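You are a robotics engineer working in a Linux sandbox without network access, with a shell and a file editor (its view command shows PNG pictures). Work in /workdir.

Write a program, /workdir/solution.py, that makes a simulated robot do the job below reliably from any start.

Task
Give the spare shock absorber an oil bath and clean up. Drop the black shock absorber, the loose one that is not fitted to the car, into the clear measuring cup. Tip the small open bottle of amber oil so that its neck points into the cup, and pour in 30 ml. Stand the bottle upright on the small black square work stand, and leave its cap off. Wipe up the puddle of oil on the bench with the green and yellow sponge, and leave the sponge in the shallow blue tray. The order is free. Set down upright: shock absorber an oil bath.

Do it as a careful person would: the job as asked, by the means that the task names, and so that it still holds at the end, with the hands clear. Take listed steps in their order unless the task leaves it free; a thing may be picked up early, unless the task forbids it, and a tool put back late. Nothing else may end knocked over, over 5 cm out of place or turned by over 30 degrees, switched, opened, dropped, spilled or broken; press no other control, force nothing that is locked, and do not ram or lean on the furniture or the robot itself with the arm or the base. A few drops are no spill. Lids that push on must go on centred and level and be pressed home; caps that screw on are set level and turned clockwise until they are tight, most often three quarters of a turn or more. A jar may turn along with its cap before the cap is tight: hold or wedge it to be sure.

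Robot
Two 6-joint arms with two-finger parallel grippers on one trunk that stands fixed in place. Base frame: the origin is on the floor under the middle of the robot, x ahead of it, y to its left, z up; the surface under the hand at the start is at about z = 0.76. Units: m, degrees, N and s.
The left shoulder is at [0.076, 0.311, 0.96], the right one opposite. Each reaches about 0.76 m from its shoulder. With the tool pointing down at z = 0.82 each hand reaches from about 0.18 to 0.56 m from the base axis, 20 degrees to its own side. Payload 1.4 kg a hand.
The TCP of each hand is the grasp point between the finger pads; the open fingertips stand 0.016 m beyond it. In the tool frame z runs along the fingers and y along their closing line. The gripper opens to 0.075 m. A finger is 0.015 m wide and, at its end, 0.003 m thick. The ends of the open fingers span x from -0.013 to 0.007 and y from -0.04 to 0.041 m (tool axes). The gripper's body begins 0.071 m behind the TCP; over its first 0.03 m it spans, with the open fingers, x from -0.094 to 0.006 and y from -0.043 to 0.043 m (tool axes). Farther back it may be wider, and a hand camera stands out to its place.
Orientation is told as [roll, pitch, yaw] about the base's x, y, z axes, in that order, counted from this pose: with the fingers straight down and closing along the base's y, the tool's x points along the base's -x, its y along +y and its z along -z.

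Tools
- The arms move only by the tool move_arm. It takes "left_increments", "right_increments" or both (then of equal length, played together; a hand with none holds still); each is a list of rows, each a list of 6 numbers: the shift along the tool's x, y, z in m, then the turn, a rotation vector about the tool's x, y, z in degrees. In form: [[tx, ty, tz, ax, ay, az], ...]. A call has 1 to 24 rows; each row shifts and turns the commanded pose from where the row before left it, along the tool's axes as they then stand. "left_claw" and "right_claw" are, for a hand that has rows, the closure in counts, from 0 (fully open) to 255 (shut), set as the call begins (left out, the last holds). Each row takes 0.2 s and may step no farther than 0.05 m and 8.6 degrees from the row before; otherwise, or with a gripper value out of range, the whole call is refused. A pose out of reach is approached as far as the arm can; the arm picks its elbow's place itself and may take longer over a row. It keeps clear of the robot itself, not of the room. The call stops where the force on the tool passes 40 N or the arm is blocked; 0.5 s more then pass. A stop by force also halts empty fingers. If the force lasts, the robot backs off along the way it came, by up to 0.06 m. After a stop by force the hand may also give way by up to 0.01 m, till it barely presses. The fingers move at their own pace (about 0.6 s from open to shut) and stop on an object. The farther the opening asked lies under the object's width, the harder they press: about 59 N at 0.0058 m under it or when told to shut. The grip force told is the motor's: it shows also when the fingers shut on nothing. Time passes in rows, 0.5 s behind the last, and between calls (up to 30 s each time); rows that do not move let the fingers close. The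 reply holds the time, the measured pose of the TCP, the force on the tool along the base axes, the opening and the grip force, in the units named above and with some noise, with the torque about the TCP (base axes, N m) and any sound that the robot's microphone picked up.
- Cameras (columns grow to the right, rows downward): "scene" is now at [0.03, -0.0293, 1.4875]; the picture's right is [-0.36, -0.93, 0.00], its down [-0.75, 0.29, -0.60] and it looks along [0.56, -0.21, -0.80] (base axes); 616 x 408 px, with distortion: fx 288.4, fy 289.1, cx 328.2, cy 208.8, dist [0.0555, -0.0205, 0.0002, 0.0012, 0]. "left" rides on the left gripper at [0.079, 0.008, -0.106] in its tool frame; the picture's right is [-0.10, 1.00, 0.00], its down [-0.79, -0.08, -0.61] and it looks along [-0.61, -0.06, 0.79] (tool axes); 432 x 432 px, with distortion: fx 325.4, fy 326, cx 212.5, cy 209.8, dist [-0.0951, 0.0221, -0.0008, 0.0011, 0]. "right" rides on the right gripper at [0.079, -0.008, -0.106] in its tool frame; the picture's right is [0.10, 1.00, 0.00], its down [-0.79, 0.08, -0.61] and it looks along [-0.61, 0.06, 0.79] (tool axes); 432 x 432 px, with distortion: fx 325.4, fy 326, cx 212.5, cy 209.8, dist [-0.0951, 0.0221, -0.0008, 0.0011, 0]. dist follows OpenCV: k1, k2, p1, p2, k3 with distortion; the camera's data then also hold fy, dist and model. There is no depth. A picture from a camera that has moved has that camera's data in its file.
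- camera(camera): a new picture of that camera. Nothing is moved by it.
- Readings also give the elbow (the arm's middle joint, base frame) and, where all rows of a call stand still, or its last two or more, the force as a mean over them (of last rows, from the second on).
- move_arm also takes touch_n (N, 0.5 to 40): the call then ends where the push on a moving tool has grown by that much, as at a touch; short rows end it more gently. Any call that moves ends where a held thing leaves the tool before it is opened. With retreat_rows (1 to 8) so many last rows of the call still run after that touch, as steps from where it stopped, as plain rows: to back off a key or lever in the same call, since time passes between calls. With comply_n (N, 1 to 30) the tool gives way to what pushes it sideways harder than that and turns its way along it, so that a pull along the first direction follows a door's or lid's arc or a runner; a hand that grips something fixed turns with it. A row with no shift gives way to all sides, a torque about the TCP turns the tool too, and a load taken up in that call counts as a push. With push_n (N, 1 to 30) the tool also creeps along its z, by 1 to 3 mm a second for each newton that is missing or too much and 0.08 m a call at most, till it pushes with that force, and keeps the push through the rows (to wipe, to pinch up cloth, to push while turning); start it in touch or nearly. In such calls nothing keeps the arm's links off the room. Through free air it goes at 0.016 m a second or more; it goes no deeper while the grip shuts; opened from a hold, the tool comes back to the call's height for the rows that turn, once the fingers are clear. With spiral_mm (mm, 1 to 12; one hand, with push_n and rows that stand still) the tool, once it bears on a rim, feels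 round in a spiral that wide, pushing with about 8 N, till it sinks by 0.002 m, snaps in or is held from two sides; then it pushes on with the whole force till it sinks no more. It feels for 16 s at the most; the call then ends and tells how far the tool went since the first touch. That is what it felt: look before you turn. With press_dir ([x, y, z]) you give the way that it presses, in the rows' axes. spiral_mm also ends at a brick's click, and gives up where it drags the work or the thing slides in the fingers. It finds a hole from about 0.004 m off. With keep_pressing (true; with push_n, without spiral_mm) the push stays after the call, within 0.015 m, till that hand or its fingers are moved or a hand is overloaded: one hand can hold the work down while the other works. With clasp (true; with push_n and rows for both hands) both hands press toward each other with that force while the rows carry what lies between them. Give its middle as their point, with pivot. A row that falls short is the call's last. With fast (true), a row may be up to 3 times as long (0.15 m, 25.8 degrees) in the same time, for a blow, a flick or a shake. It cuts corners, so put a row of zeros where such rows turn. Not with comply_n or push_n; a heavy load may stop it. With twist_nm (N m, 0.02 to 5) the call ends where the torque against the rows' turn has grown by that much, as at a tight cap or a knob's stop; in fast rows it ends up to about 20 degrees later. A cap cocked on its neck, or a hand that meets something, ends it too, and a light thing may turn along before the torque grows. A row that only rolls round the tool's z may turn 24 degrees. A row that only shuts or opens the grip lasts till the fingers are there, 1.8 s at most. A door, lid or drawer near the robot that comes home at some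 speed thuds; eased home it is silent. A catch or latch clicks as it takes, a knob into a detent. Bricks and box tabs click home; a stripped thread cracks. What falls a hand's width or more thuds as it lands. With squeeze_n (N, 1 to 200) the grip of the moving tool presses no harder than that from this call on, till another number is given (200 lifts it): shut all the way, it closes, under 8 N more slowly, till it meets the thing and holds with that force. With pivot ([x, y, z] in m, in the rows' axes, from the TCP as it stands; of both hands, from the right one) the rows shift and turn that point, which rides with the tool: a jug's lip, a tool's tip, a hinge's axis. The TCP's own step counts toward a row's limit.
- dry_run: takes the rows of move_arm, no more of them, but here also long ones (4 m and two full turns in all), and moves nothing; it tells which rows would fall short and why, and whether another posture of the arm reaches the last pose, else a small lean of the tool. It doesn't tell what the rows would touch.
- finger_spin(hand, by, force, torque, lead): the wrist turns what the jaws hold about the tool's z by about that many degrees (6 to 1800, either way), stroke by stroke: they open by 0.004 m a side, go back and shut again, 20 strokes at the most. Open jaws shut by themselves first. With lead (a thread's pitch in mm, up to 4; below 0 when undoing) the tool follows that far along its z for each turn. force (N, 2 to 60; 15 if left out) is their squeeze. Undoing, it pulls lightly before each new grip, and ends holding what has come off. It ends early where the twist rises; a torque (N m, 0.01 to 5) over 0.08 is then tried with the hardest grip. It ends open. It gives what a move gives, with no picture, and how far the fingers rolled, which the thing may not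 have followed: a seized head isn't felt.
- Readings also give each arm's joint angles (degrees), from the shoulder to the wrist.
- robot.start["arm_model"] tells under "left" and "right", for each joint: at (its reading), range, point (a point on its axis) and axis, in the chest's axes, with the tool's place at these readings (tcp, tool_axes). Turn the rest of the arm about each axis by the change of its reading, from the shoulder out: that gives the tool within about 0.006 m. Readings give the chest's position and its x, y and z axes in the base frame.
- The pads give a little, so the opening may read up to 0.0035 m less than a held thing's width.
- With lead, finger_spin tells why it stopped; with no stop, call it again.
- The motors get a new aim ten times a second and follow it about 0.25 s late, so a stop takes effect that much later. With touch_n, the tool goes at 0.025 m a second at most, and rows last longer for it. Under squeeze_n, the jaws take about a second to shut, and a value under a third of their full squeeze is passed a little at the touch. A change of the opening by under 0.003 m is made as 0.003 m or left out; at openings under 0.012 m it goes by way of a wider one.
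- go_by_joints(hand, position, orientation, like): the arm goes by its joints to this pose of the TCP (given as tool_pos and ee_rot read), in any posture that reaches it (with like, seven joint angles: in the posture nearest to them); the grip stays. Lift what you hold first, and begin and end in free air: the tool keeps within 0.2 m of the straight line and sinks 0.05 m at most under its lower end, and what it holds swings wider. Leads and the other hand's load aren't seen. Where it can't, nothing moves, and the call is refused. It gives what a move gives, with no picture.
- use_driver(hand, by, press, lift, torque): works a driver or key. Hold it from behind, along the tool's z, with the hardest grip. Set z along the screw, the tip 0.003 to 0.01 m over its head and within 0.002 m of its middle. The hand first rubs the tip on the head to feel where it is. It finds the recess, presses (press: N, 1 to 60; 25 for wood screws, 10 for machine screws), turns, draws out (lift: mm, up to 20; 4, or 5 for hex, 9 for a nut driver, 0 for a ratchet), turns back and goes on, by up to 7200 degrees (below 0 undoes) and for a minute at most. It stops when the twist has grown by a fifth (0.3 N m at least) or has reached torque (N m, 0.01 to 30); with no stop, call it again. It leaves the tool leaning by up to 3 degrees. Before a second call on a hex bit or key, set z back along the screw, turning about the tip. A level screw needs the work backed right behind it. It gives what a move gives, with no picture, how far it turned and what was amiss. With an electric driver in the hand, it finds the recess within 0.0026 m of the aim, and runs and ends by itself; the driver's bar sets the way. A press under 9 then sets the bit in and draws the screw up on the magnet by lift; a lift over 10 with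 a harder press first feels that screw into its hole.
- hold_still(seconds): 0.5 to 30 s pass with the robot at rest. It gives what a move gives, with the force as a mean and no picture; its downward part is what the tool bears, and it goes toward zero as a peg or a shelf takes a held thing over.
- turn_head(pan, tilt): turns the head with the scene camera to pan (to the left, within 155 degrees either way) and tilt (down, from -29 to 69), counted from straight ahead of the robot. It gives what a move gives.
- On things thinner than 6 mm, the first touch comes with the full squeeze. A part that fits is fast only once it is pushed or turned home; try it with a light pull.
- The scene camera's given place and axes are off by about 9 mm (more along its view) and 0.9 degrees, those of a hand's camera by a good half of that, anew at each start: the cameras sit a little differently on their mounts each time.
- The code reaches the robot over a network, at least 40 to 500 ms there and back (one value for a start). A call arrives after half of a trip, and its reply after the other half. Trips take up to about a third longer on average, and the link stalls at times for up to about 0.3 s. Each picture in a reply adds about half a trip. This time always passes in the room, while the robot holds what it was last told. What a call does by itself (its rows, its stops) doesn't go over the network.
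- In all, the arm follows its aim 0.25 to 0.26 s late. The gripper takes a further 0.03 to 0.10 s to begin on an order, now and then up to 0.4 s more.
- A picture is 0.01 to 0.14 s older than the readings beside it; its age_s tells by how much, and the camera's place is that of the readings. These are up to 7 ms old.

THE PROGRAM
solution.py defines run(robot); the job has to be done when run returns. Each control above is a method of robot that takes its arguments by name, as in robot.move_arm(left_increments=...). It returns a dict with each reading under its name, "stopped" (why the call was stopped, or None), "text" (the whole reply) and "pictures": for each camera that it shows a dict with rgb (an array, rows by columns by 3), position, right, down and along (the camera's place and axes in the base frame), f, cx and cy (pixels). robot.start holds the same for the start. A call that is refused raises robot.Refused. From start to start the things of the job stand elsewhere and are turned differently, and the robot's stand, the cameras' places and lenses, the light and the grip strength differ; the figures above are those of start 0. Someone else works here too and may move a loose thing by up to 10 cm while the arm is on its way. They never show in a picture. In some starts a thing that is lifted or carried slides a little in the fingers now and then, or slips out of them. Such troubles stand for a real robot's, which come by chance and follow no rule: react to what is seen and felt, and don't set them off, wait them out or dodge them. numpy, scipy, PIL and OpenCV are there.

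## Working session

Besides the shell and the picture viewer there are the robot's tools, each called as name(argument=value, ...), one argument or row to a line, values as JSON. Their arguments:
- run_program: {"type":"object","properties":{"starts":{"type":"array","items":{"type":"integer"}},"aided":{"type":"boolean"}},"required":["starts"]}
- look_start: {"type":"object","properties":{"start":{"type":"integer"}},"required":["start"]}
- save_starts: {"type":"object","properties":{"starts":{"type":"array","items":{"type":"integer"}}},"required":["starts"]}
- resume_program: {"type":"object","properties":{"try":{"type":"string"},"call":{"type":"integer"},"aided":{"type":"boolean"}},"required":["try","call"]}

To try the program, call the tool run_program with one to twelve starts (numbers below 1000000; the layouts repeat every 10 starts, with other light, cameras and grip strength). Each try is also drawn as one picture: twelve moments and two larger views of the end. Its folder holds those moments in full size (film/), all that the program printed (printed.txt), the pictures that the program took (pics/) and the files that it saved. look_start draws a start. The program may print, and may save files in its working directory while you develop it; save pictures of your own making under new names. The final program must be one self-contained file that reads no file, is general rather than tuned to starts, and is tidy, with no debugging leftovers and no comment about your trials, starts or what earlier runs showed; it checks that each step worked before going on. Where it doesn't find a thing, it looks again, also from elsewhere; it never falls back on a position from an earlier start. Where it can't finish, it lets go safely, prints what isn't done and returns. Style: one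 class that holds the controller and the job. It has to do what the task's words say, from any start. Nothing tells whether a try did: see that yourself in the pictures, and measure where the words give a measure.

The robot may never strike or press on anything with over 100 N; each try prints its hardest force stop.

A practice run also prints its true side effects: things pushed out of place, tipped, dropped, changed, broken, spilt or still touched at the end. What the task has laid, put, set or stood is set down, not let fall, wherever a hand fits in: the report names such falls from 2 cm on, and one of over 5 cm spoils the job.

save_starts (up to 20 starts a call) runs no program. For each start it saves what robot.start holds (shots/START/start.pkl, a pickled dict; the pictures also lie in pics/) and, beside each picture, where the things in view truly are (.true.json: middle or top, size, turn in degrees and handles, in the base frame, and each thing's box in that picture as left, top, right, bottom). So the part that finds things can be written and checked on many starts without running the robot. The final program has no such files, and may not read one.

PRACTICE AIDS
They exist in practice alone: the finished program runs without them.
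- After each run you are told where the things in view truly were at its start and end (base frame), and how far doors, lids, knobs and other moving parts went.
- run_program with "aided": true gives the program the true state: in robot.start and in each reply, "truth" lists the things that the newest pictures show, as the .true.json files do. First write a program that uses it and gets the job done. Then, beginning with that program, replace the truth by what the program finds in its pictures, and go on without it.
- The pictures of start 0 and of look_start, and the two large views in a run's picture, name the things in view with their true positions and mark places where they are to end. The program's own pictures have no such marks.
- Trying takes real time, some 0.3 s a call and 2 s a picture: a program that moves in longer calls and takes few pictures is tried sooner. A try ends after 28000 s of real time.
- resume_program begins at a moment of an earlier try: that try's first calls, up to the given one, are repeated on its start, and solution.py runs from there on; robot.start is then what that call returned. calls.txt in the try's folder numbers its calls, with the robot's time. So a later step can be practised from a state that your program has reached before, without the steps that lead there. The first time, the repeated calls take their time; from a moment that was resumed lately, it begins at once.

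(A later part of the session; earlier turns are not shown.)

```bash
cd /workdir && cat src/30_motion.py src/40_plan.py
```

```text
    # ---------------------------------------------------------------- motion

    def load(self, side):
        return next((name for name, holder in self.holder.items() if holder == side), None)

    def holds(self, side, name):
        return GRIPS[name][0] < self.opening(side) < GRIPS[name][1] and self.reading[side + "_grip_force"] > 2.5

    def send(self, side, poses, **options):
        """Play poses in the robot's own reckoning, one row each unless they lie too far apart."""
        poses = list(poses)
        while poses:
            part = [self.command[side]]
            while poses and len(part) <= 24:
                step = np.linalg.inv(part[-1]) @ poses[0]
                count = 1 + int(max(length(place(step)) / .049, length(rotvec(step)) / 8.5))
                part.append(poses.pop(0) if count == 1 else self.line(part[-1], poses[0], count)[0])
            steps = np.linalg.inv(part[:-1]) @ part[1:]
            rows = np.c_[place(steps), rotvec(steps)].tolist()
            self.reading = self.robot.move_arm(**{side + "_increments": rows}, **options)
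            stopped, name = self.reading["stopped"], self.load(side)
            short = "out of reach" in self.reading["text"]
            self.command[side] = self.read_pose(side) if stopped or short else part[-1]
            self.note("sent", side, np.array(part[1:]))
            if name and not self.holds(side, name):
                self.set_free(name)
                raise RuntimeError(f"the {name} slipped from the fingers")
            if stopped and "left the tool" in stopped:
                poses = part[1 + int(re.search(r"row (\d+)", stopped)[1]):] + poses
            elif stopped or short:
                raise RuntimeError(f"the {side} arm was stopped: {stopped or 'out of reach'}")

    def grip(self, side, opening, squeeze=200):
        claw = int(np.clip(255 * (1 - opening / OPEN), 0, 255))
        self.send(side, self.command[side][None], squeeze_n=squeeze, **{side + "_claw": claw})

    def drive(self, side, postures, rest=1):
        """Play true joint angles, one row each, leading each joint by what its friction holds back."""
        q = self.joints(side)
        sag = SAG + (self.load(side) == "bottle") * BOTTLE_SAG
        lead = np.clip(self.inverse(side, self.command[side]) - q, sag - 3 * FRICTION, sag + 3 * FRICTION)
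        rows = []
        for aim in postures - self.offsets(side):
            step, q = aim - q, aim
            lead = np.where(step > 0, np.maximum(lead, np.minimum(lead + 5 * step, sag + FRICTION)),
                            np.minimum(lead, np.maximum(lead + 5 * step, sag - FRICTION)))
            rows.append(np.clip(q + lead, JOINT_LOW - ELBOW_RESERVE, JOINT_HIGH))
        self.lead[side] = lead
        self.send(side, self.forward(side, np.array(rows + rows[-1:] * rest)))

    def rebase(self, side):
        """An arm at rest in free air shows what it is told, give or take friction; a brush may have changed that."""
        told = self.forward(side, self.joints(side) + self.lead[side])
        gap = np.linalg.inv(told) @ self.command[side]
        excess = max(1, length(place(gap)) / 0.013, length(rotvec(gap)) / 2.4)
        if excess > 1: self.note("rebased", place(gap), rotvec(gap))
        self.command[side] = told @ nudge(np.r_[place(gap), rotvec(gap)] / excess)

    @staticmethod
    def line(start, goal, count=12):
        share = np.arange(1, count + 1)[:, None] / count
        return (shift(share * (place(goal) - place(start))) @ start
                @ turn(share * rotvec(np.linalg.inv(start) @ goal)))

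    def follow(self, side, path, pace=1.0):
        """Move through a dense run of poses, starting and ending gently."""
        path = np.r_[[self.tool(side)], path]
        postures = np.clip(self.inverse(side, path), JOINT_LOW - ELBOW_RESERVE, JOINT_HIGH)
        steps = np.linalg.inv(path[:-1]) @ path[1:]
        rows = np.max([length(place(steps)) / .036, length(rotvec(steps)) / 6.3,
                       np.abs(np.diff(postures, axis=0)).max(1) / 9], axis=0) / pace
        run = np.r_[0, np.cumsum(rows + 1e-6)]
        clock = np.linspace(0, 1, int(run[-1]) + 3)[1:]
        at = run[-1] * (clock - 0.25 * np.sin(2 * np.pi * clock) / (2 * np.pi))
        self.drive(side, np.stack([np.interp(at, run, joint) for joint in postures.T], -1))

    def move(self, side, goal, pace=0.5):
        self.follow(side, self.line(self.tool(side), goal), pace)

    def press(self, side, goal, force):
        """Bear straight down with the fingertips: each soft joint is led by what that force bends it."""
        start, q = self.tool(side), self.inverse(side, goal)
        heights = place(self.forward(side, q + np.eye(7, 6)) @ along(Z, 0.016))[:, 2]
        levers = np.degrees(heights[6] - heights[:6])
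        self.move(side, self.forward(side, q + force * levers * SOFTNESS), 0.15)
        self.move(side, start, 0.4)

    def settle(self, side, goal, within=0.002):
        for _ in range(3):
            if length(place(self.tool(side)) - place(goal)) < within:
                break
            self.drive(side, self.inverse(side, goal)[None])

    def travel(self, side, goal):
        """Go to a pose in free air, over whatever stands on the way or might have been put there."""
        start, name = self.tool(side), self.load(side)
        if name == "bottle":
            path = np.r_[[start], self.line(start, goal, 30)]
        else:
            path = self.forward(side, np.linspace(self.inverse(side, start), self.inverse(side, goal), 31))
        balls = self.balls(self.opening(side), name)
        lowest = (apply(path, balls[:, :3])[..., 2] - balls[:, 3]).min(1) - BENCH
        apart = length(place(path)[:, None, :2] - place(path)[None, :, :2])
        cruise = 0.04 if name else np.clip(1.5 * np.minimum(apart[0], apart[-1]), 0.04, MOUTH + 0.02)
        need = np.maximum(0.02 - self.room(path, balls, beside=0.02), cruise - lowest)
        raised = self.eased(side, along(Z, np.maximum((need - apart).max(1), 0)) @ path)
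        self.follow(side, np.r_[self.line(start, raised[0], 3), raised[1:], self.line(raised[-1], goal, 3)],
                    0.7 if name == "bottle" else 1.0)
        self.rebase(side)
        if length(place(self.tool(side)) - place(goal)) > 0.03:
            raise RuntimeError(f"the {side} arm was held back")

    def eased(self, side, poses):
        """The poses, with the fingers tipped outward as far as it takes to bring them within reach."""
        outward = about(Z, heading(place(poses) - self.shoulder[side]))[..., :3, 1]
        tips = np.multiply.outer(np.arange(0, -31, -1.5), outward)
        options = shift(place(poses)) @ turn(tips) @ shift(-place(poses)) @ poses
        reached = self.inverse(side, options)[..., 2] > JOINT_LOW[2] + 10
        return np.take_along_axis(options, reached.argmax(0)[None, ..., None, None], 0)[0]

    def park(self, side):
        goal = shift([0.25, 0.5 if side == "left" else -0.5, 1.03]) @ hand(0, 10)
        if self.load(side) == "bottle":
            goal = shift([0.48, 0.48, 0.83]) @ about(Z, 15.0) @ self.grasp_of("bottle")
        if length(place(self.tool(side)) - place(goal)) > 0.04:
            self.travel(side, goal)

    def rise(self, side, height):
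        self.move(side, self.eased(side, along(Z, height) @ self.tool(side)))

    # ---------------------------------------------------------------- planning

    def balls(self, opening, name=None):
        """The gripper and what it holds, as balls (x, y, z, radius) in the tool frame."""
        finger = FINGER_BALLS + (0, opening / 2, 0, 0)
        balls = np.r_[finger, finger * (1, -1, 1, 1), BODY_BALLS]
        if name:
            points = apply(np.linalg.inv(self.grasp_of(name)), CLOUDS[name][::1 if name == "bottle" else 4])
            balls = np.r_[balls, np.c_[points, np.zeros(len(points))]]
        return balls

    def bulk(self, side, q):
        """A whole arm at these joint angles, as the centres and radii of balls."""
        joints = self.skeleton(side, q)
        limbs = [joints[..., :-1, :] + share * np.diff(joints, axis=-2) for share in (0.25, 0.5, 0.75, 1)]
        balls = self.balls(self.opening(side), self.load(side))
        balls = balls[(balls[:, 3] > 0.01) | (np.arange(len(balls)) % len(FINGER_BALLS) == 0)]
        return (np.concatenate(limbs + [apply(self.forward(side, q), balls[:, :3])], -2),
                np.r_[np.full(12, LIMB_RADIUS), balls[:, 3]])

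    @staticmethod
    def spacing(first, second):
        """The least gap between each of some sets of balls and each of some others."""
        (mine, my_radii), (theirs, their_radii) = first, second
        gaps = cdist(mine.reshape(-1, 3), theirs.reshape(-1, 3)).reshape(len(mine), -1, len(my_radii), theirs[..., 0].size)
        gaps = (gaps - my_radii[:, None]).min((1, 2)).reshape(len(mine), len(theirs), -1, len(their_radii))
        return (gaps - their_radii).min((2, 3))

    def standing(self, skip):
        return [name for name in self.anchor if name not in skip and name not in self.holder]

    def aside(self, name, points):
        """How far points lie beside a thing's footprint."""
        long, wide, rounding, _ = FOOTPRINTS[name]
        local = apply(np.linalg.inv(self.pose(name)), points)
        return length(np.maximum(np.abs(local[..., :2]) - (long, wide), 0)) - rounding

    def room(self, poses, balls, skip=(), beside=0.008, hollow=None):
        """How far the balls could sink at each pose before they came near a thing on the bench."""
        centres, radii = apply(poses, balls[:, :3]), balls[:, 3]
        above = TRUNK_TOP - 3 * np.maximum(centres[..., 0] - radii - TRUNK_FRONT, 0)
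        for name in self.standing(skip):
            aside = np.abs(self.aside(name, centres)) if name == hollow else self.aside(name, centres)
            top = self.spot(name)[2] + FOOTPRINTS[name][3]
            above = np.maximum(above, top - 3 * np.maximum(aside - radii - beside, 0))
        return (centres[..., 2] - radii - above).min(-1)

    def strain(self, side, poses, balls=None, skip=()):
        """The cost of poses for being near the joints' limits or near other things."""
        slack = self.slack(side, poses)
        cost = 10 * ramp(slack, 15, 0) ** 2 + NEVER * (slack < 0)
        if balls is not None:
            room = self.room(poses, balls, skip)
            cost = cost + 15 * ramp(room, 0.035, 0) ** 2 + NEVER * (room < 0)
        return cost

    @staticmethod
    def cheapest(cost, purpose):
        if not np.min(cost) < NEVER:
            raise RuntimeError(f"there is no free way to {purpose}")
        return np.unravel_index(np.argmin(cost), np.shape(cost))

    def spot(self, name):
        return place(self.pose(name))

    def viewpoint(self, side, target, distance, swing=0.0):
        """A pose that points the fingers at a target from a distance, as steeply as reach allows."""
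        yaw, lean = grid(np.arange(-20, 21, 10), np.arange(5, 60, 5))
        poses = (shift(target) @ hand(heading(target - self.shoulder[side]) + swing + yaw, lean)
                 @ along(Z, -distance))
        cost = self.strain(side, poses, self.balls(OPEN, self.load(side))) + 0.1 * lean + 0.1 * np.abs(yaw)
        return poses[self.cheapest(cost, "look at the bench")]

    def vantage(self, side, name, goal):
        """A pose near a goal from which the hand's camera sees a thing past what the hand holds."""
        shot, load = self.shots[side], self.load(side)
        self.hide(shot, None, [load])
        x, y, z, back = grid(*[np.arange(-.08, .09, .04)] * 2, [.05, .08], [0, 20] if load == "bottle" else [0, 20, 40])
        poses = shift(np.c_[x, y, z]) @ goal @ about(Y, back)
        pixels = self.lens(shot, apply(np.linalg.inv(poses @ self.mount[side]) @ self.pose(name), CLOUDS[name]))
        cost = (self.strain(side, poses, self.balls(self.opening(side), load)) + 50 * length(np.c_[x, y, z])
                + 40 * self.sample(shot["hidden"].astype(np.float32), pixels, 1).mean(-1) + 0.1 * back)
        return poses[self.cheapest(cost, f"look at the {name}")]

    def plan_bottle(self):
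        """Tool poses in the bottle's frame: two to look from, then the grasp."""
        bottle = self.pose("bottle")
        yaw, lean, rise = grid(np.arange(-100, 61, 5), [60, 63], [0.03, 0.055])
        grasps = along(Z, 0.055 + 0.001 * (lean - 60)) @ hand(0, lean)
        backs = [shift(share * (np.outer(rise, Z) - 0.065 * X)) for share in (1, 0.45, 0)]
        ways = about(Z, yaw)[:, None] @ np.stack([back @ grasps for back in backs], 1)
        ways = np.linalg.inv(bottle) @ shift(place(bottle)) @ ways
        cost = (self.strain("left", bottle @ ways, self.balls(OPEN), ["bottle"]).max(1)
                + self.stand_options(grasps[:, None])[1].min(1) + (lean - 60) + 60 * rise
                + 0.03 * np.abs(yaw - heading(place(bottle) - self.shoulder["left"])))
        return ways[self.cheapest(cost, "take the bottle")]

    def stand_options(self, grasp):
        """Tool poses that stand the held bottle on the work stand, and their costs.

        At the end of the arm's reach it is set a little short of the middle, or on the near edge of its foot.
        """
        stand = self.spot("stand")
        yaw, short, tip = grid(np.arange(-50, 51, 10), [0, 0.007, 0.014], [0, 3, 6])
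        facing = about(Z, heading(stand - self.shoulder["left"]))
        poses = (shift(stand + Z * STAND_TOP) @ facing @ along(X, -short) @ about(Z, yaw)
                 @ along(X, -0.021) @ about(Y, -tip) @ along(X, 0.021) @ grasp)
        cost = sum(self.strain("left", pose, self.balls(OPEN), ["stand", "bottle"])
                   for pose in (poses, along(Z, 0.03) @ poses, poses @ along(Z, -0.06)))
        return poses, cost + 0.03 * np.abs(yaw) + 300 * short + 2 * tip

    def pouring(self, azimuth, spin, tilts):
        """Tool poses that tip the held bottle toward an azimuth, its mouth low over the cup."""
        poses = (shift(self.spot("cup") + Z * CUP_HEIGHT) @ about(Z, azimuth) @ along(X, -0.008)
                 @ about(Y, tilts) @ about(Z, -spin) @ along(Z, -MOUTH) @ self.grasp_of("bottle"))
        balls = self.balls(self.opening("left"), "bottle")
        lowest = (apply(poses, balls[:, :3])[..., 2] - balls[:, 3]).min(-1) - BENCH
        lift = np.maximum(0.010 + 0.008 * ramp(tilts, 95, 75) - self.room(poses, balls),
                          0.03 + 0.05 * ramp(tilts, 60, READY) - lowest)
        return along(Z, lift) @ poses, lift

    def plan_pour(self):
        """Which way to tip the bottle, and from where the right hand's camera watches the cup."""
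        cup = self.spot("cup")
        azimuth, spin = grid(np.arange(-180, 180, 15), np.arange(-60, 61, 15))
        poses, lift = self.pouring(azimuth[:, None], spin[:, None], np.array([READY, 55, 70, 85, 100, DEEPEST]))
        pour_cost = self.strain("left", poses).max(1) + 400 * lift[:, 2:].mean(1)
        pours = np.argsort(pour_cost)[:20]
        pourer, radii = self.bulk("left", self.inverse("left", poses[pours]))

        bearing, distance, slope = grid(np.arange(10, 141, 10), np.arange(.26, .47, .04), [16, 22, 28])
        sights = shift(cup + Z * 0.02) @ about(Z, bearing) @ about(Y, slope)
        watches = (shift(place(sights @ along(X, -distance))) @ hand(bearing, 68 - slope)
                   @ shift(-place(self.mount["right"])))
        rays = np.stack(grid(np.arange(-.16, .07, .02), [-.02, 0, .02], [0], [.004]), -1)
        behind = apply(shift(cup) @ about(Z, bearing), np.stack(grid(np.arange(.03, .17, .02), [-.035, 0, .035], [0]), -1))
        overview = self.shots["scene"]
        tinted = self.sample(self.material(overview, "bath"), self.pixels(overview, None, behind), 0).mean(-1)
        watch_cost = (self.strain("right", watches, self.balls(OPEN)) + 30 * distance + 0.25 * slope + 25 * tinted
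                      + 8 * ramp(self.room(sights, rays[rays[:, 0] > 0], ["cup", "shock"]), 0, -.02)
                      + 30 * ramp(self.room(sights, rays[rays[:, 0] < 0], ["cup"]), .02, 0))
        views = np.argsort(watch_cost)[:90]

        ways = np.linspace(self.joints("right"), self.inverse("right", watches[views]), 12, axis=1)
        apart = np.minimum(self.spacing((pourer[:, :1], radii), self.bulk("right", ways[:, 6:])),
                           self.spacing((pourer, radii), self.bulk("right", ways[:, -1:])))
        sight = self.spacing((pourer[:, 2:], radii), (apply(sights[views], rays[1::3, :3]), np.zeros(1)))
        cost = (pour_cost[pours, None] + watch_cost[views] + 30 * ramp(sight, .03, .01)
                + 25 * ramp(apart, .11, .05) + NEVER * (apart < .05))
        i, j = self.cheapest(cost, "pour")
        self.note("pour plan", azimuth[pours[i]], spin[pours[i]], lift[pours[i]], bearing[views[j]], distance[views[j]], slope[views[j]], apart[i, j], sight[i, j], cost[i, j])
        return azimuth[pours[i]], spin[pours[i]], watches[views[j]]

    def from_above(self, name, grasps, cost):
        """The cheapest of these grasps, after two poses to look from on the way along the fingers."""
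        side, pose = ARM[name], self.pose(name)
        ways = self.eased(side, pose @ grasps[:, None] @ along(Z, [-0.11, -0.05, 0]))
        ways[:, 2] = pose @ grasps
        cost = cost + self.strain(side, ways, self.balls(GRIPS[name][2]), [name, self.support.get(name)]).max(1)
        return np.linalg.inv(pose) @ ways[self.cheapest(cost, f"take the {name}")]

    def plan_shock(self):
        """The shock is taken near its far end, so that tipping the hand forward hangs it upright."""
        lean, side = grid(np.arange(-25, 36, 5), np.arange(-20, 21, 10))
        lowest = 0.006 * np.abs(np.sin(np.radians(lean))) + 0.012 * np.abs(np.sin(np.radians(side)))
        grasps = shift(np.outer(0.002 + lowest, Z) + 0.016 * X) @ hand(0, lean, side) @ along(Z, -0.016)
        cost = self.bath_options(grasps[:, None])[1].min(1) + 0.4 * np.abs(side) + 0.1 * np.abs(lean)
        return self.from_above("shock", np.r_[grasps, about(Z, 180.0) @ grasps], np.r_[cost, cost])

    def bath_options(self, grasp):
        """Tool poses that hang the held shock low in the cup, and their costs."""
        azimuth, tilt = grid(np.arange(-120, 121, 15), [5, 12, 20, 28, 36])
        poses = (shift(self.spot("cup")) @ about(Z, azimuth) @ along(X, -0.02 * np.sin(np.radians(tilt)))
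                 @ about(Y, tilt - 90) @ shift([0.0305, 0, -0.008]) @ grasp)
        balls = self.balls(GRIPS["shock"][2] - 0.012)
        lift = np.maximum(0.006 - self.room(poses, balls, ["shock"], 0.004, hollow="cup"), 0.008)
        poses = along(Z, lift) @ poses
        lowest = (apply(poses, balls[:, :3])[..., 2] - balls[:, 3]).min(-1) - BENCH
        cost = self.strain("left", poses) + self.strain("left", along(Z, 0.06) @ poses)
        return poses, cost + 500 * lift + 0.15 * np.abs(tilt - 12) + 20 * ramp(lowest, 0.04, 0.015) + NEVER * (lowest < 0.012)

    def plan_sponge(self):
        lean, side = grid(np.arange(-10, 41, 10), np.arange(-15, 16, 5))
        grasps = along(Z, 0.016) @ hand(0, lean, side) @ along(Z, -0.014)
        target = self.spot("sponge") if self.puddle is None else self.puddle.mean(0)
        wipes = shift(target) @ about(Z, np.arange(-90, 136, 15)) @ along(Y, [[-0.04], [0.04]])
        cost = (self.tray_options(grasps[:, None, None])[1].min(1) + 0.5 * np.abs(side) + 0.15 * np.abs(lean - 15)
                + np.sort(self.strain("right", wipes @ grasps[:, None, None]).max(1))[:, 2])
        return self.from_above("sponge", np.r_[grasps, about(Z, 180.0) @ grasps], np.r_[cost, cost])

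    def tray_options(self, grasp):
        """Runs of tool poses that put the held sponge into the tray, and their costs.

        It hovers with one corner low, dips that corner in, slides it up to the walls and lies down.
        """
        flip, sign, roll, pitch = (a[:, None] for a in grid([0, 180], [-1, 1], [0, 5, 10, 15], [0, 5, 10]))
        poses = (self.pose("tray") @ about(Z, flip) @ along(Z, TRAY_FLOOR + np.array([.022, .004, 0, 0]))
                 @ along(X, np.array([.008, .008, -.003, -.003]) - .045)
                 @ along(Y, sign * (np.array([.005, .005, -.002, 0]) - .030))
                 @ about(Y, -np.maximum(pitch, [13, 13, 13, 0])) @ about(X, sign * np.maximum(roll, [14, 14, 4, 0]))
                 @ along(X, .045) @ along(Y, sign * .030) @ grasp)
        cost = self.strain("right", poses[..., ::3, :, :], self.balls(OPEN), ["tray", "sponge"]).max(-1)
        return poses, cost + (0.7 * roll + pitch).ravel()

    def plan_press(self):
        """The tool's pose with the fingertips sunk into the sponge's higher end, once that lies in the tray."""
        tray, lengthwise = self.pose("tray"), self.pose("sponge")[:3, 0]
        high = np.sign(tray[:3, 0] @ lengthwise * lengthwise[2])
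        yaw, lean, side = grid(np.arange(-180, 180, 15), np.arange(-30, 46, 5), np.arange(-20, 21, 5))
        poses = tray @ shift([0.028 * high, 0, 0.024]) @ hand(yaw, lean, side) @ along(Z, -0.016)
        cost = self.strain("right", along(Z, [[0], [.045]]) @ poses, self.balls(PRESS_OPENING), ["tray", "sponge"])
        return poses[self.cheapest(cost.max(0) + 0.1 * np.abs(lean) + 0.6 * np.abs(side)
                                   + 20 * np.sin(np.radians(yaw)) ** 2, "press the sponge in")]

    def plan_stroke(self, puddle):
        """Tool poses along a stroke of the held sponge that begins beside the puddle and crosses it."""
        yaw, way, before, beyond = grid(np.arange(-180, 180, 15), [-1, 1], np.arange(.025, .07, .01), np.arange(0, .05, .01))
        local = apply(about(Z, -yaw), puddle)
        middle, extent = (local.max(1) + local.min(1)) / 2, np.ptp(local, axis=1)
        across = way[:, None] * np.linspace(-before, beyond, 6, axis=1)
        poses = (about(Z, yaw) @ shift(middle))[:, None] @ along(Y, across) @ self.grasp_of("sponge")
        missed = np.maximum(extent[:, 0] - 0.07, 0) + np.maximum(extent[:, 1] / 2 - 0.01 - beyond, 0)
        cost = (self.strain("right", poses, self.balls(self.opening("right"), "sponge")).max(1)
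                + 500 * missed - 250 * before - 60 * beyond + 0.01 * np.abs(self.inverse("right", poses[:, 3])[:, 5]))
        best = self.cheapest(cost, "wipe")
        self.note("stroke", yaw[best], way[best], before[best], beyond[best], self.room(poses[best], self.balls(self.opening("right"), "sponge")).min(), self.slack("right", poses[best]).min())
        return poses[best]
```

```bash
cd /workdir && cat src/45_dose.py src/50_job.py src/98_note.py dev/hooks.py
```

```text
    # ---------------------------------------------------------------- dosing

    def oil_in_cup(self, shot):
        """Millilitres in the cup, from the height of the amber column."""
        def column(depth):
            profile = [(CUP_FLOOR, CUP_BORE), (CUP_FLOOR + depth, CUP_BORE + CUP_FLARE * depth)]
            return self.outline(shot, "cup", parts=[("bath", rings(profile), (-1, 1))])[0]

        self.hide(shot, "cup", [])
        depths = np.arange(0.0005, 0.045, 0.002)
        fits = [self.slide(shot, column(depth), 5) for depth in depths]
        best = int(np.argmax([score for _, score in fits]))
        if fits[best][1] < 0.35:
            return 0.0
        offset, depth = fits[best][0], depths[best]
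        for reach in (3, 2, 2):
            _, points, pixels, normals = column(depth)[0]
            _, edges, _, weights, _ = self.edges(shot, [("bath", points, pixels + offset, normals)], reach)
            raised = points + 0.001 * Z * (points[:, 2:] - CUP_FLOOR) / depth
            slope = np.c_[normals, ((self.pixels(shot, "cup", raised) - pixels) * normals).sum(1)]
            misses = ((edges - pixels - offset) * normals).sum(1)
            trust = np.sqrt(weights / (1 + (2 * misses / reach) ** 2))
            change = np.linalg.lstsq(slope * trust[:, None], misses * trust, rcond=1e-3)[0]
            offset, depth = offset + change[:2], max(depth + 0.001 * change[2], 0.0002)
        self.note("level", depth, offset, fits[best][1], np.average(misses, weights=trust + 1e-9))
        depth = max(depth - HALO, 0)
        top = CUP_BORE + CUP_FLARE * depth
        return 1e6 * np.pi * depth * (CUP_BORE ** 2 + CUP_BORE * top + top ** 2) / 3

    def tilt(self):
        return np.degrees(np.arccos(self.pose("bottle")[2, 2]))

    def tip(self, aim, *tilts):
        """Take the bottle's mouth over the cup through these tilts at a brisk, even pace."""
        rows = [self.tilt()]
        for tilt in tilts:
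            rows.extend(np.linspace(rows[-1], tilt, 2 + int(abs(tilt - rows[-1]) / 7))[1:])
        self.drive("left", self.inverse("left", self.pouring(*aim, np.array(rows[1:]))[0]), rest=0)

    def gauge(self):
        """Measure the oil in the cup anew and tell how much has been added."""
        shot = self.shoot("right")
        found = self.see(shot, "cup", stray=0.005, least=0.3)
        before, measured = self.poured, self.oil_in_cup(shot)
        if measured < before - 3 or not (found or measured):
            raise RuntimeError("the cup cannot be read")
        self.poured = measured
        return measured - before

    def dose(self, aim):
        """Pour in short tips. Each ends by itself and is sized by what the one before gave.

        If the bottle seems to have turned in the fingers, the next tip errs on the shallow side.
        """
        brink, gained = FIRST, 0.0
        self.gauge()
        for _ in range(40):
            missing = DOSE - self.poured
            if missing < 1.0:
                return
            believed = self.tilt()
            self.look("left")
            brink -= max(believed - self.tilt(), 0)
            past = np.clip(0.7 * missing / TIP_YIELD, 0.9, 8 if gained > 0.5 else 5)
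            dwell = int(np.clip(2 * (brink - DEEPEST + 4), 0, 12))
            peak = min(brink + past, DEEPEST)
            self.tip(aim, peak, *[peak] * (1 + dwell), min(brink, DEEPEST) - 10)
            gained = self.gauge()
            self.note("pulse", brink, peak, dwell, gained, self.poured)
            brink = peak - gained / TIP_YIELD + gained / DRAIN_YIELD + (dwell > 0 and gained < 0.5) * (brink - peak + 2)
        raise RuntimeError("no more oil comes")

    # ---------------------------------------------------------------- looking

    def look(self, camera, needed=None):
        """Take a picture with a hand's camera and fit all that it shows.

        A needed thing has to be there, unless the head camera has twice found it in place since.
        """
        shot, load = self.shoot(camera), self.load(camera)
        if load:
            self.jostle(load, 0.1)
        self.see(shot, load or camera, stray=0.01 if load else 0)
        if needed:
            expected = self.spot(needed)
            if not self.see(shot, needed):
                self.misses[needed] += 1
                if self.misses[needed] < 3:
                    raise RuntimeError(f"the {needed} is not where it was expected")
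            if length(self.spot(needed) - expected) > 0.02:
                raise RuntimeError(f"the {needed} has been moved")
        for name in self.standing([needed, *self.support, *self.support.values()]):
            if self.steepness(shot, name) > 25:
                self.see(shot, name, stray=0.005, least=0.65, movable=False)
        return shot

    def find_puddle(self, shot):
        """Note the largest patch of oil that lies on bare bench; later on, what is left of it."""
        self.hide(shot, None, self.anchor)
        xs, ys = np.arange(.30, .78, .003), np.arange(-.35, .40, .003)
        spots = np.stack(grid(xs, ys, [BENCH]), -1).reshape(len(xs), len(ys), 3)
        oil, bare = (self.sample(self.masked(shot, name), self.pixels(shot, None, spots)) for name in ("oil", "bench"))
        near = self.puddle is None or length(spots - self.puddle.mean(0)) < 0.08
        labels, count = ndimage.label(ndimage.binary_opening((oil > 0.5) & near, np.ones((3, 3))))
        for patch in sorted((labels == label + 1 for label in range(count)), key=np.sum, reverse=True):
            around = np.abs(ndimage.distance_transform_edt(~patch) - 5) < 2
            self.note("patch", patch.sum(), spots[patch].mean(0), (bare[around] < 0.5).mean())
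            if (bare[around] < 0.5).mean() < 0.25:
                self.puddle = spots[patch]
                self.done.discard("wipe")
                return

    def survey(self):
        """Clear the head camera's view and find all that is still needed, from elsewhere if need be."""
        for side in ("right", "left"):
            self.park(side)
        wanted = {name for step in STEPS if step not in self.done for name in STEPS[step][0]}
        missing = [name for name in SHAPES if name in wanted and name not in self.holder]
        for camera, aim, within in (("scene", (0, 55), .14), ("scene", (15, 48), .25), ("scene", (-15, 60), 1),
                                    ("left", (.52, .15), 1), ("right", (.52, -.10), 1)):
            if camera == "scene":
                self.reading = self.robot.turn_head(pan=aim[0], tilt=aim[1])
            elif self.load(camera):
                continue
            else:
                self.travel(camera, self.viewpoint(camera, np.r_[aim, BENCH], 0.22))
            shot = self.shoot(camera)
            missing = [name for name in missing
                       if not (name in self.anchor and self.see(shot, name, stray=0.01, least=0.55))
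                       and not self.search(shot, name, within)]
            wiping = self.support.get("sponge") != "tray"
            if wiping:
                self.find_puddle(shot)
            if camera in SIDES:
                self.park(camera)
            if not missing and not (wiping and self.puddle is None):
                return

    def calibrate(self):
        """Look at the things from several sides with each hand, which shows up the arms' errors."""
        for side, names in (("left", ("cup", "stand", "bottle")), ("right", ("tray", "sponge"))):
            middle = np.mean([self.spot(name) for name in names], 0)
            for swing in (35, -35):
                self.travel(side, self.viewpoint(side, middle, 0.2, swing))
                self.look(side)
            if side == "left":
                self.hover_over("cup")
                self.look(side)
                self.park(side)

    def hover_over(self, name):
        side = ARM.get(name, "left")
        self.travel(side, self.viewpoint(side, self.spot(name) + Z * FOOTPRINTS[name][3] / 2, 0.13))

    # ---------------------------------------------------------------- handling

    def set_free(self, name):
        """Believe that a thing which has left the fingers rests on what lies below it."""
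        pose, below, height = self.pose(name), None, BENCH
        for support, top in (("stand", STAND_TOP), ("tray", TRAY_FLOOR)):
            if support in self.anchor and (np.abs(place(np.linalg.inv(self.pose(support)) @ pose)[:2])
                                           < FOOTPRINTS[support][:2]).all():
                below, height = support, BENCH + top
        self.assume(name, shift(np.r_[place(pose)[:2], height]) @ about(Z, heading(pose[:3, 0])), below, 0.2)

    def fetch(self, name):
        """Take a thing unless it is held already, looking at it anew on the way there."""
        side = ARM[name]
        if self.load(side) == name:
            return
        self.put_back(side)
        if name == "bottle":
            self.hover_over(name)
            self.look(side, name)
        wide, asked, squeeze = GRIPS[name][2:]
        way = {"bottle": self.plan_bottle, "shock": self.plan_shock, "sponge": self.plan_sponge}[name]()
        self.travel(side, self.pose(name) @ way[0])
        for stage in way[1:]:
            self.look(side, name)
            if self.opening(side) > wide + 0.005:
                self.grip(side, wide)
            self.move(side, self.pose(name) @ stage, 0.3)
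        self.settle(side, self.pose(name) @ way[-1])
        self.note("grasping", name)
        self.jostle(name, 0.15)
        self.grip(side, asked, squeeze)
        if not self.holds(side, name):
            raise RuntimeError(f"the fingers missed the {name}")
        tool, pose = self.tool(side), self.pose(name)
        askew = heading(tool[:3, 1]) - heading(pose[:3, 1])
        centre = place(np.linalg.inv(pose) @ tool) - place(way[-1]) * (1, 1, 0)
        pose = pose @ about(Z, askew) @ along(Y, place(about(Z, -askew) @ shift(centre))[1])
        self.assume(name, pose, side, 0.15)
        self.origin[name] = pose
        self.move(side, self.eased(side, along(Z, 0.04) @ tool), 0.3)
        self.look(side)

    def release(self, side, opening=OPEN):
        self.note("releasing", self.load(side))
        self.set_free(self.load(side))
        self.grip(side, opening)

    def set_down(self, side, goal):
        """Lower what the hand holds until it stands at the tool's goal, let go and back off."""
        self.move(side, along(Z, 0.010) @ goal, 0.25)
        self.settle(side, along(Z, 0.010) @ goal)
        self.move(side, along(Z, -0.003) @ goal, 0.12)
        self.release(side)
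        self.move(side, self.eased(side, goal @ along(Z, -0.06)), 0.4)

    def put_back(self, side):
        """Return what a hand holds, if anything, to the place it was taken from."""
        name = self.load(side)
        if name:
            goal = self.origin[name] @ self.grasp_of(name)
            self.travel(side, self.eased(side, along(Z, 0.03) @ goal))
            self.set_down(side, goal)

    def carry(self, name, target, options, height):
        """Bring a thing above its target, looking at that on the way; returns the cheapest option."""
        side = ARM[name]
        self.fetch(name)
        poses, cost = options(self.grasp_of(name))
        goal = poses[self.cheapest(cost, f"reach the {target}")].reshape(-1, 4, 4)[0]
        self.travel(side, self.vantage(side, target, goal))
        self.look(side, target)
        poses, cost = options(self.grasp_of(name))
        choice = self.cheapest(cost, f"reach the {target}")
        hover = along(Z, height) @ poses[choice].reshape(-1, 4, 4)[0]
        self.travel(side, hover)
        self.settle(side, hover, 0.003)
        self.look(side)
        return options(self.grasp_of(name))[0][choice]

    # ---------------------------------------------------------------- the job

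    def wipe(self):
        if self.puddle is None:
            raise RuntimeError("the puddle has not been found")
        self.fetch("sponge")
        stroke = self.plan_stroke(self.puddle)
        self.travel("right", along(Z, 0.02) @ stroke[0])
        pressed = along(Z, -0.004) @ stroke
        self.follow("right", np.r_[along(Z, [0.006]) @ stroke[0], pressed[1:]], 0.25)
        self.move("right", pressed[1], 0.3)
        self.move("right", pressed[-1], 0.3)
        self.rise("right", 0.04)
        self.look("right")

    def look_at_tray(self):
        """Tell how the sponge lies in the tray: how far off its middle, how much turned, how high its upper end."""
        self.jostle("tray", 0.2)
        self.jostle("sponge", 0.5)
        shot = self.shoot("right")
        if not self.see(shot, "sponge"):
            raise RuntimeError("the sponge is not to be seen at the tray")
        self.see(shot, "tray", stray=0.005, least=0.35)
        lying = np.linalg.inv(self.pose("tray")) @ self.pose("sponge")
        self.note("lying", place(lying), np.degrees(lying[1:3, 0]))
        return np.abs(place(lying)), np.degrees(np.arcsin(abs(lying[1, 0]))), lying[2, 3] + 0.045 * abs(lying[2, 0])

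    def stow_sponge(self):
        for pose in self.carry("sponge", "tray", self.tray_options, 0.0)[1:]:
            self.move("right", pose, 0.2)
        self.release("right")
        self.rise("right", 0.025)
        self.move("right", self.eased("right", self.tool("right") @ along(Z, -0.08)), 0.4)
        offset, turned, _ = self.look_at_tray()
        if self.support.get("sponge") != "tray" or offset[0] > 0.015 or offset[1] > 0.007 or turned > 8:
            raise RuntimeError("the sponge lies askew on the tray")

    def seat_sponge(self):
        """The sponge is a tight fit, so that one end stays on the rim until it is pressed in."""
        if self.support.get("sponge") != "tray":
            raise RuntimeError("the sponge is not at the tray")
        self.hover_over("sponge")
        self.look_at_tray()
        pose = self.plan_press()
        self.grip("right", PRESS_OPENING)
        self.travel("right", along(Z, 0.045) @ pose)
        self.press("right", pose, 11)
        self.hover_over("sponge")
        self.grip("right", OPEN)
        self.assume("sponge", self.pose("tray") @ along(Z, TRAY_FLOOR), "tray")
        if self.look_at_tray()[2] > 0.8 * TRAY_RIM:
            raise RuntimeError("the sponge still rests on the rim")

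    def pour(self):
        self.fetch("bottle")
        azimuth, spin, watch = self.plan_pour()
        self.travel("left", self.pouring(azimuth, spin, np.array(READY))[0])
        self.travel("right", watch)
        self.look("right", "cup")
        try:
            self.follow("left", self.pouring(azimuth, spin, np.linspace(READY, FIRST - 5, 8))[0], 0.4)
            self.dose((azimuth, spin))
        finally:
            if self.load("left"):
                self.follow("left", self.pouring(azimuth, spin, np.linspace(self.tilt(), READY, 12))[0], 0.5)
        self.park("right")

    def stand_bottle(self):
        self.set_down("left", self.carry("bottle", "stand", self.stand_options, 0.025))
        self.look("left", "bottle")
        if self.support.get("bottle") != "stand":
            raise RuntimeError("the bottle is beside the work stand")

    def bathe_shock(self):
        if self.support.get("shock") != "cup":
            goal = self.carry("shock", "cup", self.bath_options, 0.05)
            self.move("left", goal, 0.2)
            self.release("left", self.opening("left") + 0.012)
            self.assume("shock", self.pose("cup"), "cup", 0)
            self.move("left", goal @ along(Z, -0.02) @ along(X, -0.03), 0.3)
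            self.grip("left", OPEN)
        self.hover_over("cup")
        shot = self.look("left")
        inside = np.zeros(shot["gripper"].shape, np.uint8)
        self.fill(inside, self.pixels(shot, "cup", rings([(CUP_FLOOR, CUP_BORE), (0.04, CUP_BORE)])))
        share = self.material(shot, "black")[inside > 0].mean()
        self.note("bathed", share)
        if share < 0.05:
            self.support.pop("shock")
            raise RuntimeError("the shock absorber is not to be seen in the cup")

    def regroup(self):
        """Open the empty hands, take the arms out of the way and look at the bench again."""
        for side in SIDES:
            if not self.load(side) and self.opening(side) < OPEN - 0.003:
                self.grip(side, OPEN)
            if not self.load(side) and place(self.tool(side))[2] < 0.92:
                self.rise(side, 0.06)
        self.survey()

    def attempt(self, action, *arguments):
        try:
            action(*arguments)
            return True
        except Exception as trouble:
            print(f"{action.__name__}: {trouble}")
            return False

    def run(self):
        """Work through the steps and try again where one fails.

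        After every other failure the hands put back what they hold and the other half of the job goes first.
        """
        self.attempt(self.regroup)
        if not self.attempt(self.calibrate):
            self.attempt(self.regroup)
        tries = {step: count for step, (_, count, _) in STEPS.items()}
        order = list(STEPS)
        while step := next((step for step in order if step not in self.done and tries[step]), None):
            tries[step] -= 1
            if self.attempt(getattr(self, step)):
                self.done.add(step)
            elif tries[step] % 2 == 0:
                order = order[3:] + order[:3]
                for side in SIDES:
                    self.attempt(self.put_back, side)
            if step not in self.done or "bottle" not in self.holder:
                self.attempt(self.regroup)
        for side in SIDES:
            self.attempt(self.put_back, side)
            self.attempt(self.park, side)
        for step, (_, _, amiss) in STEPS.items():
            if step not in self.done:
                print(f"Not done: {amiss}.")
    def note(self, *a):
        pass


import pickle, time, traceback
np.set_printoptions(precision=4,suppress=True,linewidth=200)
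NAMES={'shock':'shock absorber','cup':'measuring cup','bottle':'shock oil bottle','stand':'car work stand','sponge':'sponge','tray':'parts tray'}
def P(*a):
    with open('out.txt','a') as f: print(*a,file=f)
class Spy:
    def __init__(s,robot): s.r=robot; s.start=robot.start; s.Refused=robot.Refused; s.truth={}; s.take(robot.start); s.pics=[]
    def take(s,r):
        for t in r.get('truth',[]) or []: s.truth[t['name']]=dict(t,t=r.get('t'))
        return r
    def camera(s,camera):
        r=s.take(s.r.camera(camera=camera)); s.pics.append(dict(r['pictures'][camera],camera=camera)); return r
    def __getattr__(s,n): return lambda **k: s.take(getattr(s.r,n)(**k))
class Dev(OilBath):
    def __init__(s,robot):
        s.log=[]; s.info={}; super().__init__(Spy(robot))
    def slim(s): return {a:b for a,b in s.reading.items() if a not in('pictures','text','arm_model','truth')}
    def snap(s): return pickle.loads(pickle.dumps(dict(state=s.state,cov=s.cov.astype(np.float64),anchor=s.anchor,holder=s.holder,reading=s.slim(),posture=s.posture,white=s.white,truth=s.robot.truth,done=s.done,support=s.support,misses=s.misses,puddle=s.puddle,poured=s.poured)))
    def err(s,name):
        t=s.robot.truth.get(NAMES.get(name))
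        if not t or name not in s.anchor: return ''
        c={'shock':.008,'cup':.03,'bottle':.054,'stand':.05,'sponge':.016,'tray':.01}[name]; T=s.pose(name)
        c=.025 if name=='stand' and t.get('centre') else c; e=(place(T@along(Z,c))-(t.get('centre') or t['top']))*1000; o='e(%.0f %.0f %.0f)'%tuple(e)
        if name in('tray','shock') and name not in s.holder: o+=' y%.0f'%((heading(T[:3,0])-t['yaw']+90)%180-90)
        if name=='bottle' and name in s.holder: o+=' t%.0f/%s'%(s.tilt(),t.get('tilt'))
        return o
    def shoot(s,camera):
        sn=s.snap(); sh=super().shoot(camera); sh['i']=len(s.robot.pics)-1; s.log.append(('shoot',sh['i'],sn)); P(f"#{sh['i']} {camera} t={s.reading['t']}"); return sh
    def see(s,shot,name,stray=0.025,least=0.4,movable=True):
        s.info={}; ok=super().see(shot,name,stray,least,movable); s.log.append(('see',shot['i'],name,stray,least,ok))
        if s.info or least<.5: P('    ',name,'ok' if ok else 'NO',' '.join(f'{k}{v:.2f}' for k,v in s.info.items()),s.err(name))
        return ok
    def assume(s,name,pose,holder=None,size=1.0):
        if size!=1.0: s.log.append(('assume',name,pose,holder,size,s.slim()))
        super().assume(name,pose,holder,size)
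    def search(s,shot,name,within):
        keep=dict(s.anchor),dict(s.support),s.state.copy(),s.cov.copy(); ok=super().search(shot,name,within); t=s.robot.truth.get(NAMES[name])
        if t:
            c=t.get('centre') or t['top']
            if not ok or length(s.spot(name)[:2]-c[:2])>.045: P('  SEARCH WRONG',name,ok,c)
        return ok
    def note(s,k,*a):
        if k=='see': s.info.update(q=a[4],s=a[5])
        elif k=='unmoved': s.info['u']=a[0]
        elif k=='search': P('  search',a[0],a[1][0],next((g for g in a[1] if length(g[1]-a[1][0][1])>.03),None))
        elif k=='sent':
            s.log.append(('sent',a[0],a[1],s.slim(),s.load(a[0]),dict(s.robot.truth)))
            if s.reading['stopped']: P('  STOPPED',s.reading['stopped'][:90],s.opening(a[0]),s.reading[a[0]+'_grip_force'])
            for k,v in s.reading.items():
                if 'leant' in k or 'out of reach' in k or 'sound' in k or 'heard' in k: P('  REMARK',k,v)
        elif k in('grasping','releasing'):
            t=s.robot.truth.get(NAMES[a[0]],{}); side=ARM[a[0]]; P(' ',k,a[0],s.err(a[0]),t.get('centre'),t.get('tilt'),'tool',place(s.tool(side)),'open',s.opening(side),s.reading[side+'_contact_force'])
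        else: P(' ',k,*[np.round(x,4) if not isinstance(x,str) else x for x in a])
    def attempt(s,step,*a):
        def wrapped(*a):
            P('==',step.__name__,*a,s.reading['t'])
            try: step(*a)
            except Exception as e: P('  TROUBLE',repr(e)); raise
        wrapped.__name__=step.__name__
        return super().attempt(wrapped,*a)
def run(robot):
    job=JOB(robot)
    try: job.run()
    except Exception: P(traceback.format_exc()); print(traceback.format_exc()[-600:])
    P('end',job.reading['t'],job.offsets('left'),job.offsets('right'))
    pickle.dump(dict(start=robot.start,log=job.log,pics=job.robot.pics),open('log.pkl','wb'))
AID=True
JOB=Dev
```

```bash
cd /workdir; cat tmp/rp.py tmp/gs.py tmp/gd.py tmp/sum.sh tmp/ed.py tmp/v4.py
```

```text
"""replay: python tmp/rp.py RUN i,j,k [names] [k] [crop] -> tmp/a.png"""
from dv import *
import pickle,copy
class R(OilBath):
    im=None; k=2
    def note(s,k,*a):
        if k=='see':
            s.last=a
            if s.im is not None: draw(s.im,s,a[0],a[1],a[2],a[3],s.k)
_c={}
def load(run):
    if run not in _c: _c[run]=pickle.load(open(glob.glob(f'/workdir/runs/{run}*/log.pkl')[0],'rb'))
    return _c[run]
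def restore(run,i,cls=R):
    L=load(run); f=Fake(L['start']); j=cls(f)
    sn=copy.deepcopy(next(e[2] for e in L['log'] if e[0]=='shoot' and e[1]==i))
    for k in('state','cov','anchor','holder','reading','posture','white','done','support','misses','puddle','poured'):
        if k in sn: setattr(j,k,sn[k])
    for n in j.anchor: j.misses.setdefault(n,0)
    p=L['pics'][i]; f.next={p['camera']:p}; j.truth=sn['truth']
    return j,j.shoot(p['camera']),[e[2:] for e in L['log'] if e[0]=='see' and e[1]==i]
def tile(ims,cols):
    h=max(i.shape[0] for i in ims); w=max(i.shape[1] for i in ims)
    ims=[cv2.copyMakeBorder(i,0,h-i.shape[0],0,w-i.shape[1],cv2.BORDER_CONSTANT) for i in ims]
    while len(ims)%cols: ims.append(np.zeros_like(ims[0]))
    return np.vstack([np.hstack(ims[i:i+cols]) for i in range(0,len(ims),cols)])
if __name__=='__main__':
    ims=[]; names=sys.argv[2].split(',') if len(sys.argv)>2 and sys.argv[2]!='-' else None; K=float(sys.argv[3]) if len(sys.argv)>3 else 1.4
    for spec in sys.argv[1].split('+'):
      run,idx=spec.split(':')
      for i in map(int,idx.split(',')):
        j,sh,sees=restore(run,i); j.k=K; im=big(sh,K)
        for name,stray,least,ok in sees:
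            j.im=im if not names or name in names else None; j.last=None
            if name in j.anchor or name in SIDES:
                r=j.see(sh,name,stray,least)
                if j.im is not None: print(run,i,name,r,None if j.last is None else np.round(j.last[4:],2))
        if len(sys.argv)>4:
            c=j.pixels(sh,names[0],np.array([[0,0,FOOTPRINTS[names[0]][3]/2]]))[0]; w=int(sys.argv[4]); im=cv2.getRectSubPix(im,(int(w*K),int(w*K)),tuple(c*K))
        cv2.putText(im,f'{run} {i}',(5,15),0,.5,(255,255,0),1); ims.append(im)
    cv2.imwrite('/workdir/tmp/a.png',tile(ims,min(len(ims),max(1,int(1900/ims[0].shape[1])))))
from rp import *
from scipy.optimize import brentq
np.set_printoptions(precision=2,suppress=True,linewidth=220)
def vol(d): t=CUP_BORE+CUP_FLARE*d; return 1e6*np.pi*d*(CUP_BORE**2+CUP_BORE*t+t*t)/3
def cases(cls=R):
    for run,i,d,sh,ml in pickle.load(open('/workdir/tmp/gauge.pkl','rb')):
        j=cls.__new__(cls); j.__dict__.update(d); sh=dict(sh,materials={},colour=sh['colour'].astype(np.float32)); yield run,i,j,sh,ml
if __name__=='__main__':
  A=[];N=[]
  for run,i,j,sh,ml in cases():
    if (run,i)==('020_start78',33): ml=20
    d=brentq(lambda d:vol(d)-ml,-.001,.1); eye=place(np.linalg.inv(j.pose('cup'))@j.camera(sh)); F=about(Z,heading(eye)); c=cv2.GaussianBlur(sh['colour'],(0,0),.7)+.02
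    def col(x,z,ys=np.linspace(-.012,.012,9)): 
        v=np.median(j.sample(c,j.pixels(sh,'cup',apply(F,np.c_[0*ys+x,ys,0*ys+z]))),0); return v.mean(),v[2]/v[0],v[2]/v[1]
    r=[*col(0,d+.002),*col(-.021,d+.008),*col(0,.046),*col(0,.02,np.array([-.032,-.03,.03,.032]))]
    (A if ml>6 else N).append(r) if ml>6 or ml==0 else 0
    if ml>6 and r[1]>.86: print(run,i,round(ml,1),np.array(r))
  print('surface | just above | upper | outside  (light,b/r,b/g)'); A=np.array(A); N=np.array(N); print(len(A)); print(np.percentile(A,[0,2,10,50,90,98,100],axis=0)); print('ratio surf/above',np.percentile(A[:,:3]/A[:,3:6],[0,2,10,50,90,98,100],axis=0).T,'surf/upper',np.percentile(A[:,:3]/A[:,6:9],[0,2,10,50,90,98,100],axis=0).T,'above/upper',np.percentile(A[:,3:6]/A[:,6:9],[0,2,10,50,90,98,100],axis=0).T,sep='\n'); print(len(N)); print(np.percentile(N,[0,10,50,90,100],axis=0))
"""cache all gauge pictures"""
from rp import *
import rp
D=[]
for f in sorted(glob.glob('/workdir/runs/0[12]*/log.pkl')):
    run=f.split('/')[-2]
    if run<'016': continue
    L=load(run)
    for e in L['log']:
        if e[0]=='shoot' and L['pics'][e[1]]['camera']=='right' and 'bottle' in e[2]['holder']:
            j,sh,_=restore(run,e[1]); ok=j.see(sh,'cup',.005,.3)
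            if not ok: print('skip',run,e[1]); continue
            ml=j.oil_in_cup(sh)
            d={k:v for k,v in j.__dict__.items() if k not in('robot','last','shots','truth')}; sh={k:v for k,v in sh.items() if k!='materials'}; sh['colour']=sh['colour'].astype(np.float16)
            D.append((run,e[1],d,sh,ml))
    rp._c.clear()
pickle.dump(D,open('gauge.pkl','wb')); print(len(D))
#!/bin/bash
# summary of a dev batch
cd /workdir/runs
for d in $1_start*; do
 echo "$d ml $(grep pulse $d/out.txt | awk '{printf "%.0f:%.1f ",$3,$6}') | high $(grep lying $d/out.txt | tr -d '[]' | awk '{a=$6<0?-$6:$6; printf "%.0f ",1000*($4+0.045*a/57.3)}')| bathed $(grep bathed $d/out.txt | awk '{printf "%s ",$2}')"
 grep -E "TROUBLE|rebased|WRONG|REMARK|Error" $d/out.txt | cut -c1-130
 grep STOPPED $d/out.txt | grep -v "right hand): the held" | cut -c1-130
 grep -E "^     (bottle|cup|shock|sponge|tray|stand) ok q0.[0-4]" $d/out.txt | cut -c1-80
done
def sub(f,a,b,n=1):
    f='/workdir/'+('src/' if f[0].isdigit() else '')+f; s=open(f).read(); assert s.count(a)>=1,(f,a); open(f,'w').write(s.replace(a,b,n))
def cut(f,a,b,new):
    """replace from a (incl.) up to b (excl.); b=None: to the end"""
    f='/workdir/'+('src/' if f[0].isdigit() else '')+f; s=open(f).read(); i=s.index(a); j=len(s) if b is None else s.index(b,i+1); open(f,'w').write(s[:i]+new+s[j:])
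from rp import *
class V(R):
    lv=None
    def note(s,k,*a):
        if k=='level': s.lv=a
ims=[]
for spec in sys.argv[1].split('+'):
  run,idx=spec.split(':')
  for i in map(int,idx.split(',')):
    j,sh,_=restore(run,i,V); j.see(sh,'cup',.005,.3); ml=j.oil_in_cup(sh); K=5
    a=cv2.resize((np.clip(j.material(sh,'bath'),0,1)[...,None]*(255,255,255)).astype(np.uint8),None,fx=K,fy=K); im=big(sh,K)
    if j.lv:
        d=j.lv[0]
        for p in j.outline(sh,'cup',parts=[('bath',rings([(CUP_FLOOR,CUP_BORE),(CUP_FLOOR+d,CUP_BORE+CUP_FLARE*d)]),(-1,1))])[0][0][2]+j.lv[1]:
            for x in (a,im): cv2.circle(x,tuple(((p+.5)*K).astype(int)),1,(0,0,255),-1)
    c=j.pixels(sh,'cup',np.array([[0,0,.03]]))[0]; im=np.vstack([cv2.getRectSubPix(x,(380,400),tuple((c+.5)*K)) for x in (im,a)]); cv2.putText(im,'%s %d %.1f'%(run,i,ml),(5,15),0,.5,(255,255,0),1); ims.append(im)
cv2.imwrite('a.png',tile(ims,min(5,len(ims))))
```

```bash
cd /workdir/tmp && grep -E "pulse|level" ../runs/020_start78/out.txt; python v4.py 020_start78:31,33,35,37+020_start70:33
```

```text
  pulse 69.0147 74.0147 0 0.0 0.0
  pulse 74.0059 79.0059 0 0.0 0.0
  pulse 78.8855 83.8855 0 0.0 0.0
  level 0.0061 [-0.2206 -0.7412] 0.9656 -0.0087
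  pulse 83.8181 88.8181 0 7.0062 7.0062
  level 0.0072 [-0.2113 -1.1048] 0.8081 -0.1276
  pulse 86.4215 94.4215 0 1.5305 8.5367
  level 0.0295 [-0.3594 -2.0371] 0.9389 0.1578
  pulse 93.9114 101.9114 0 34.907 43.4437Traceback (most recent call last):
  File "/workdir/tmp/v4.py", line 10, in <module>
    j,sh,_=restore(run,i,V); j.see(sh,'cup',.005,.3); ml=j.oil_in_cup(sh); K=5
                                                         ~~~~~~~~~~~~^^^^
  File "<string>", line 1000, in oil_in_cup
  File "<string>", line 519, in slide
ValueError: not enough values to unpack (expected 3, got 0)
```

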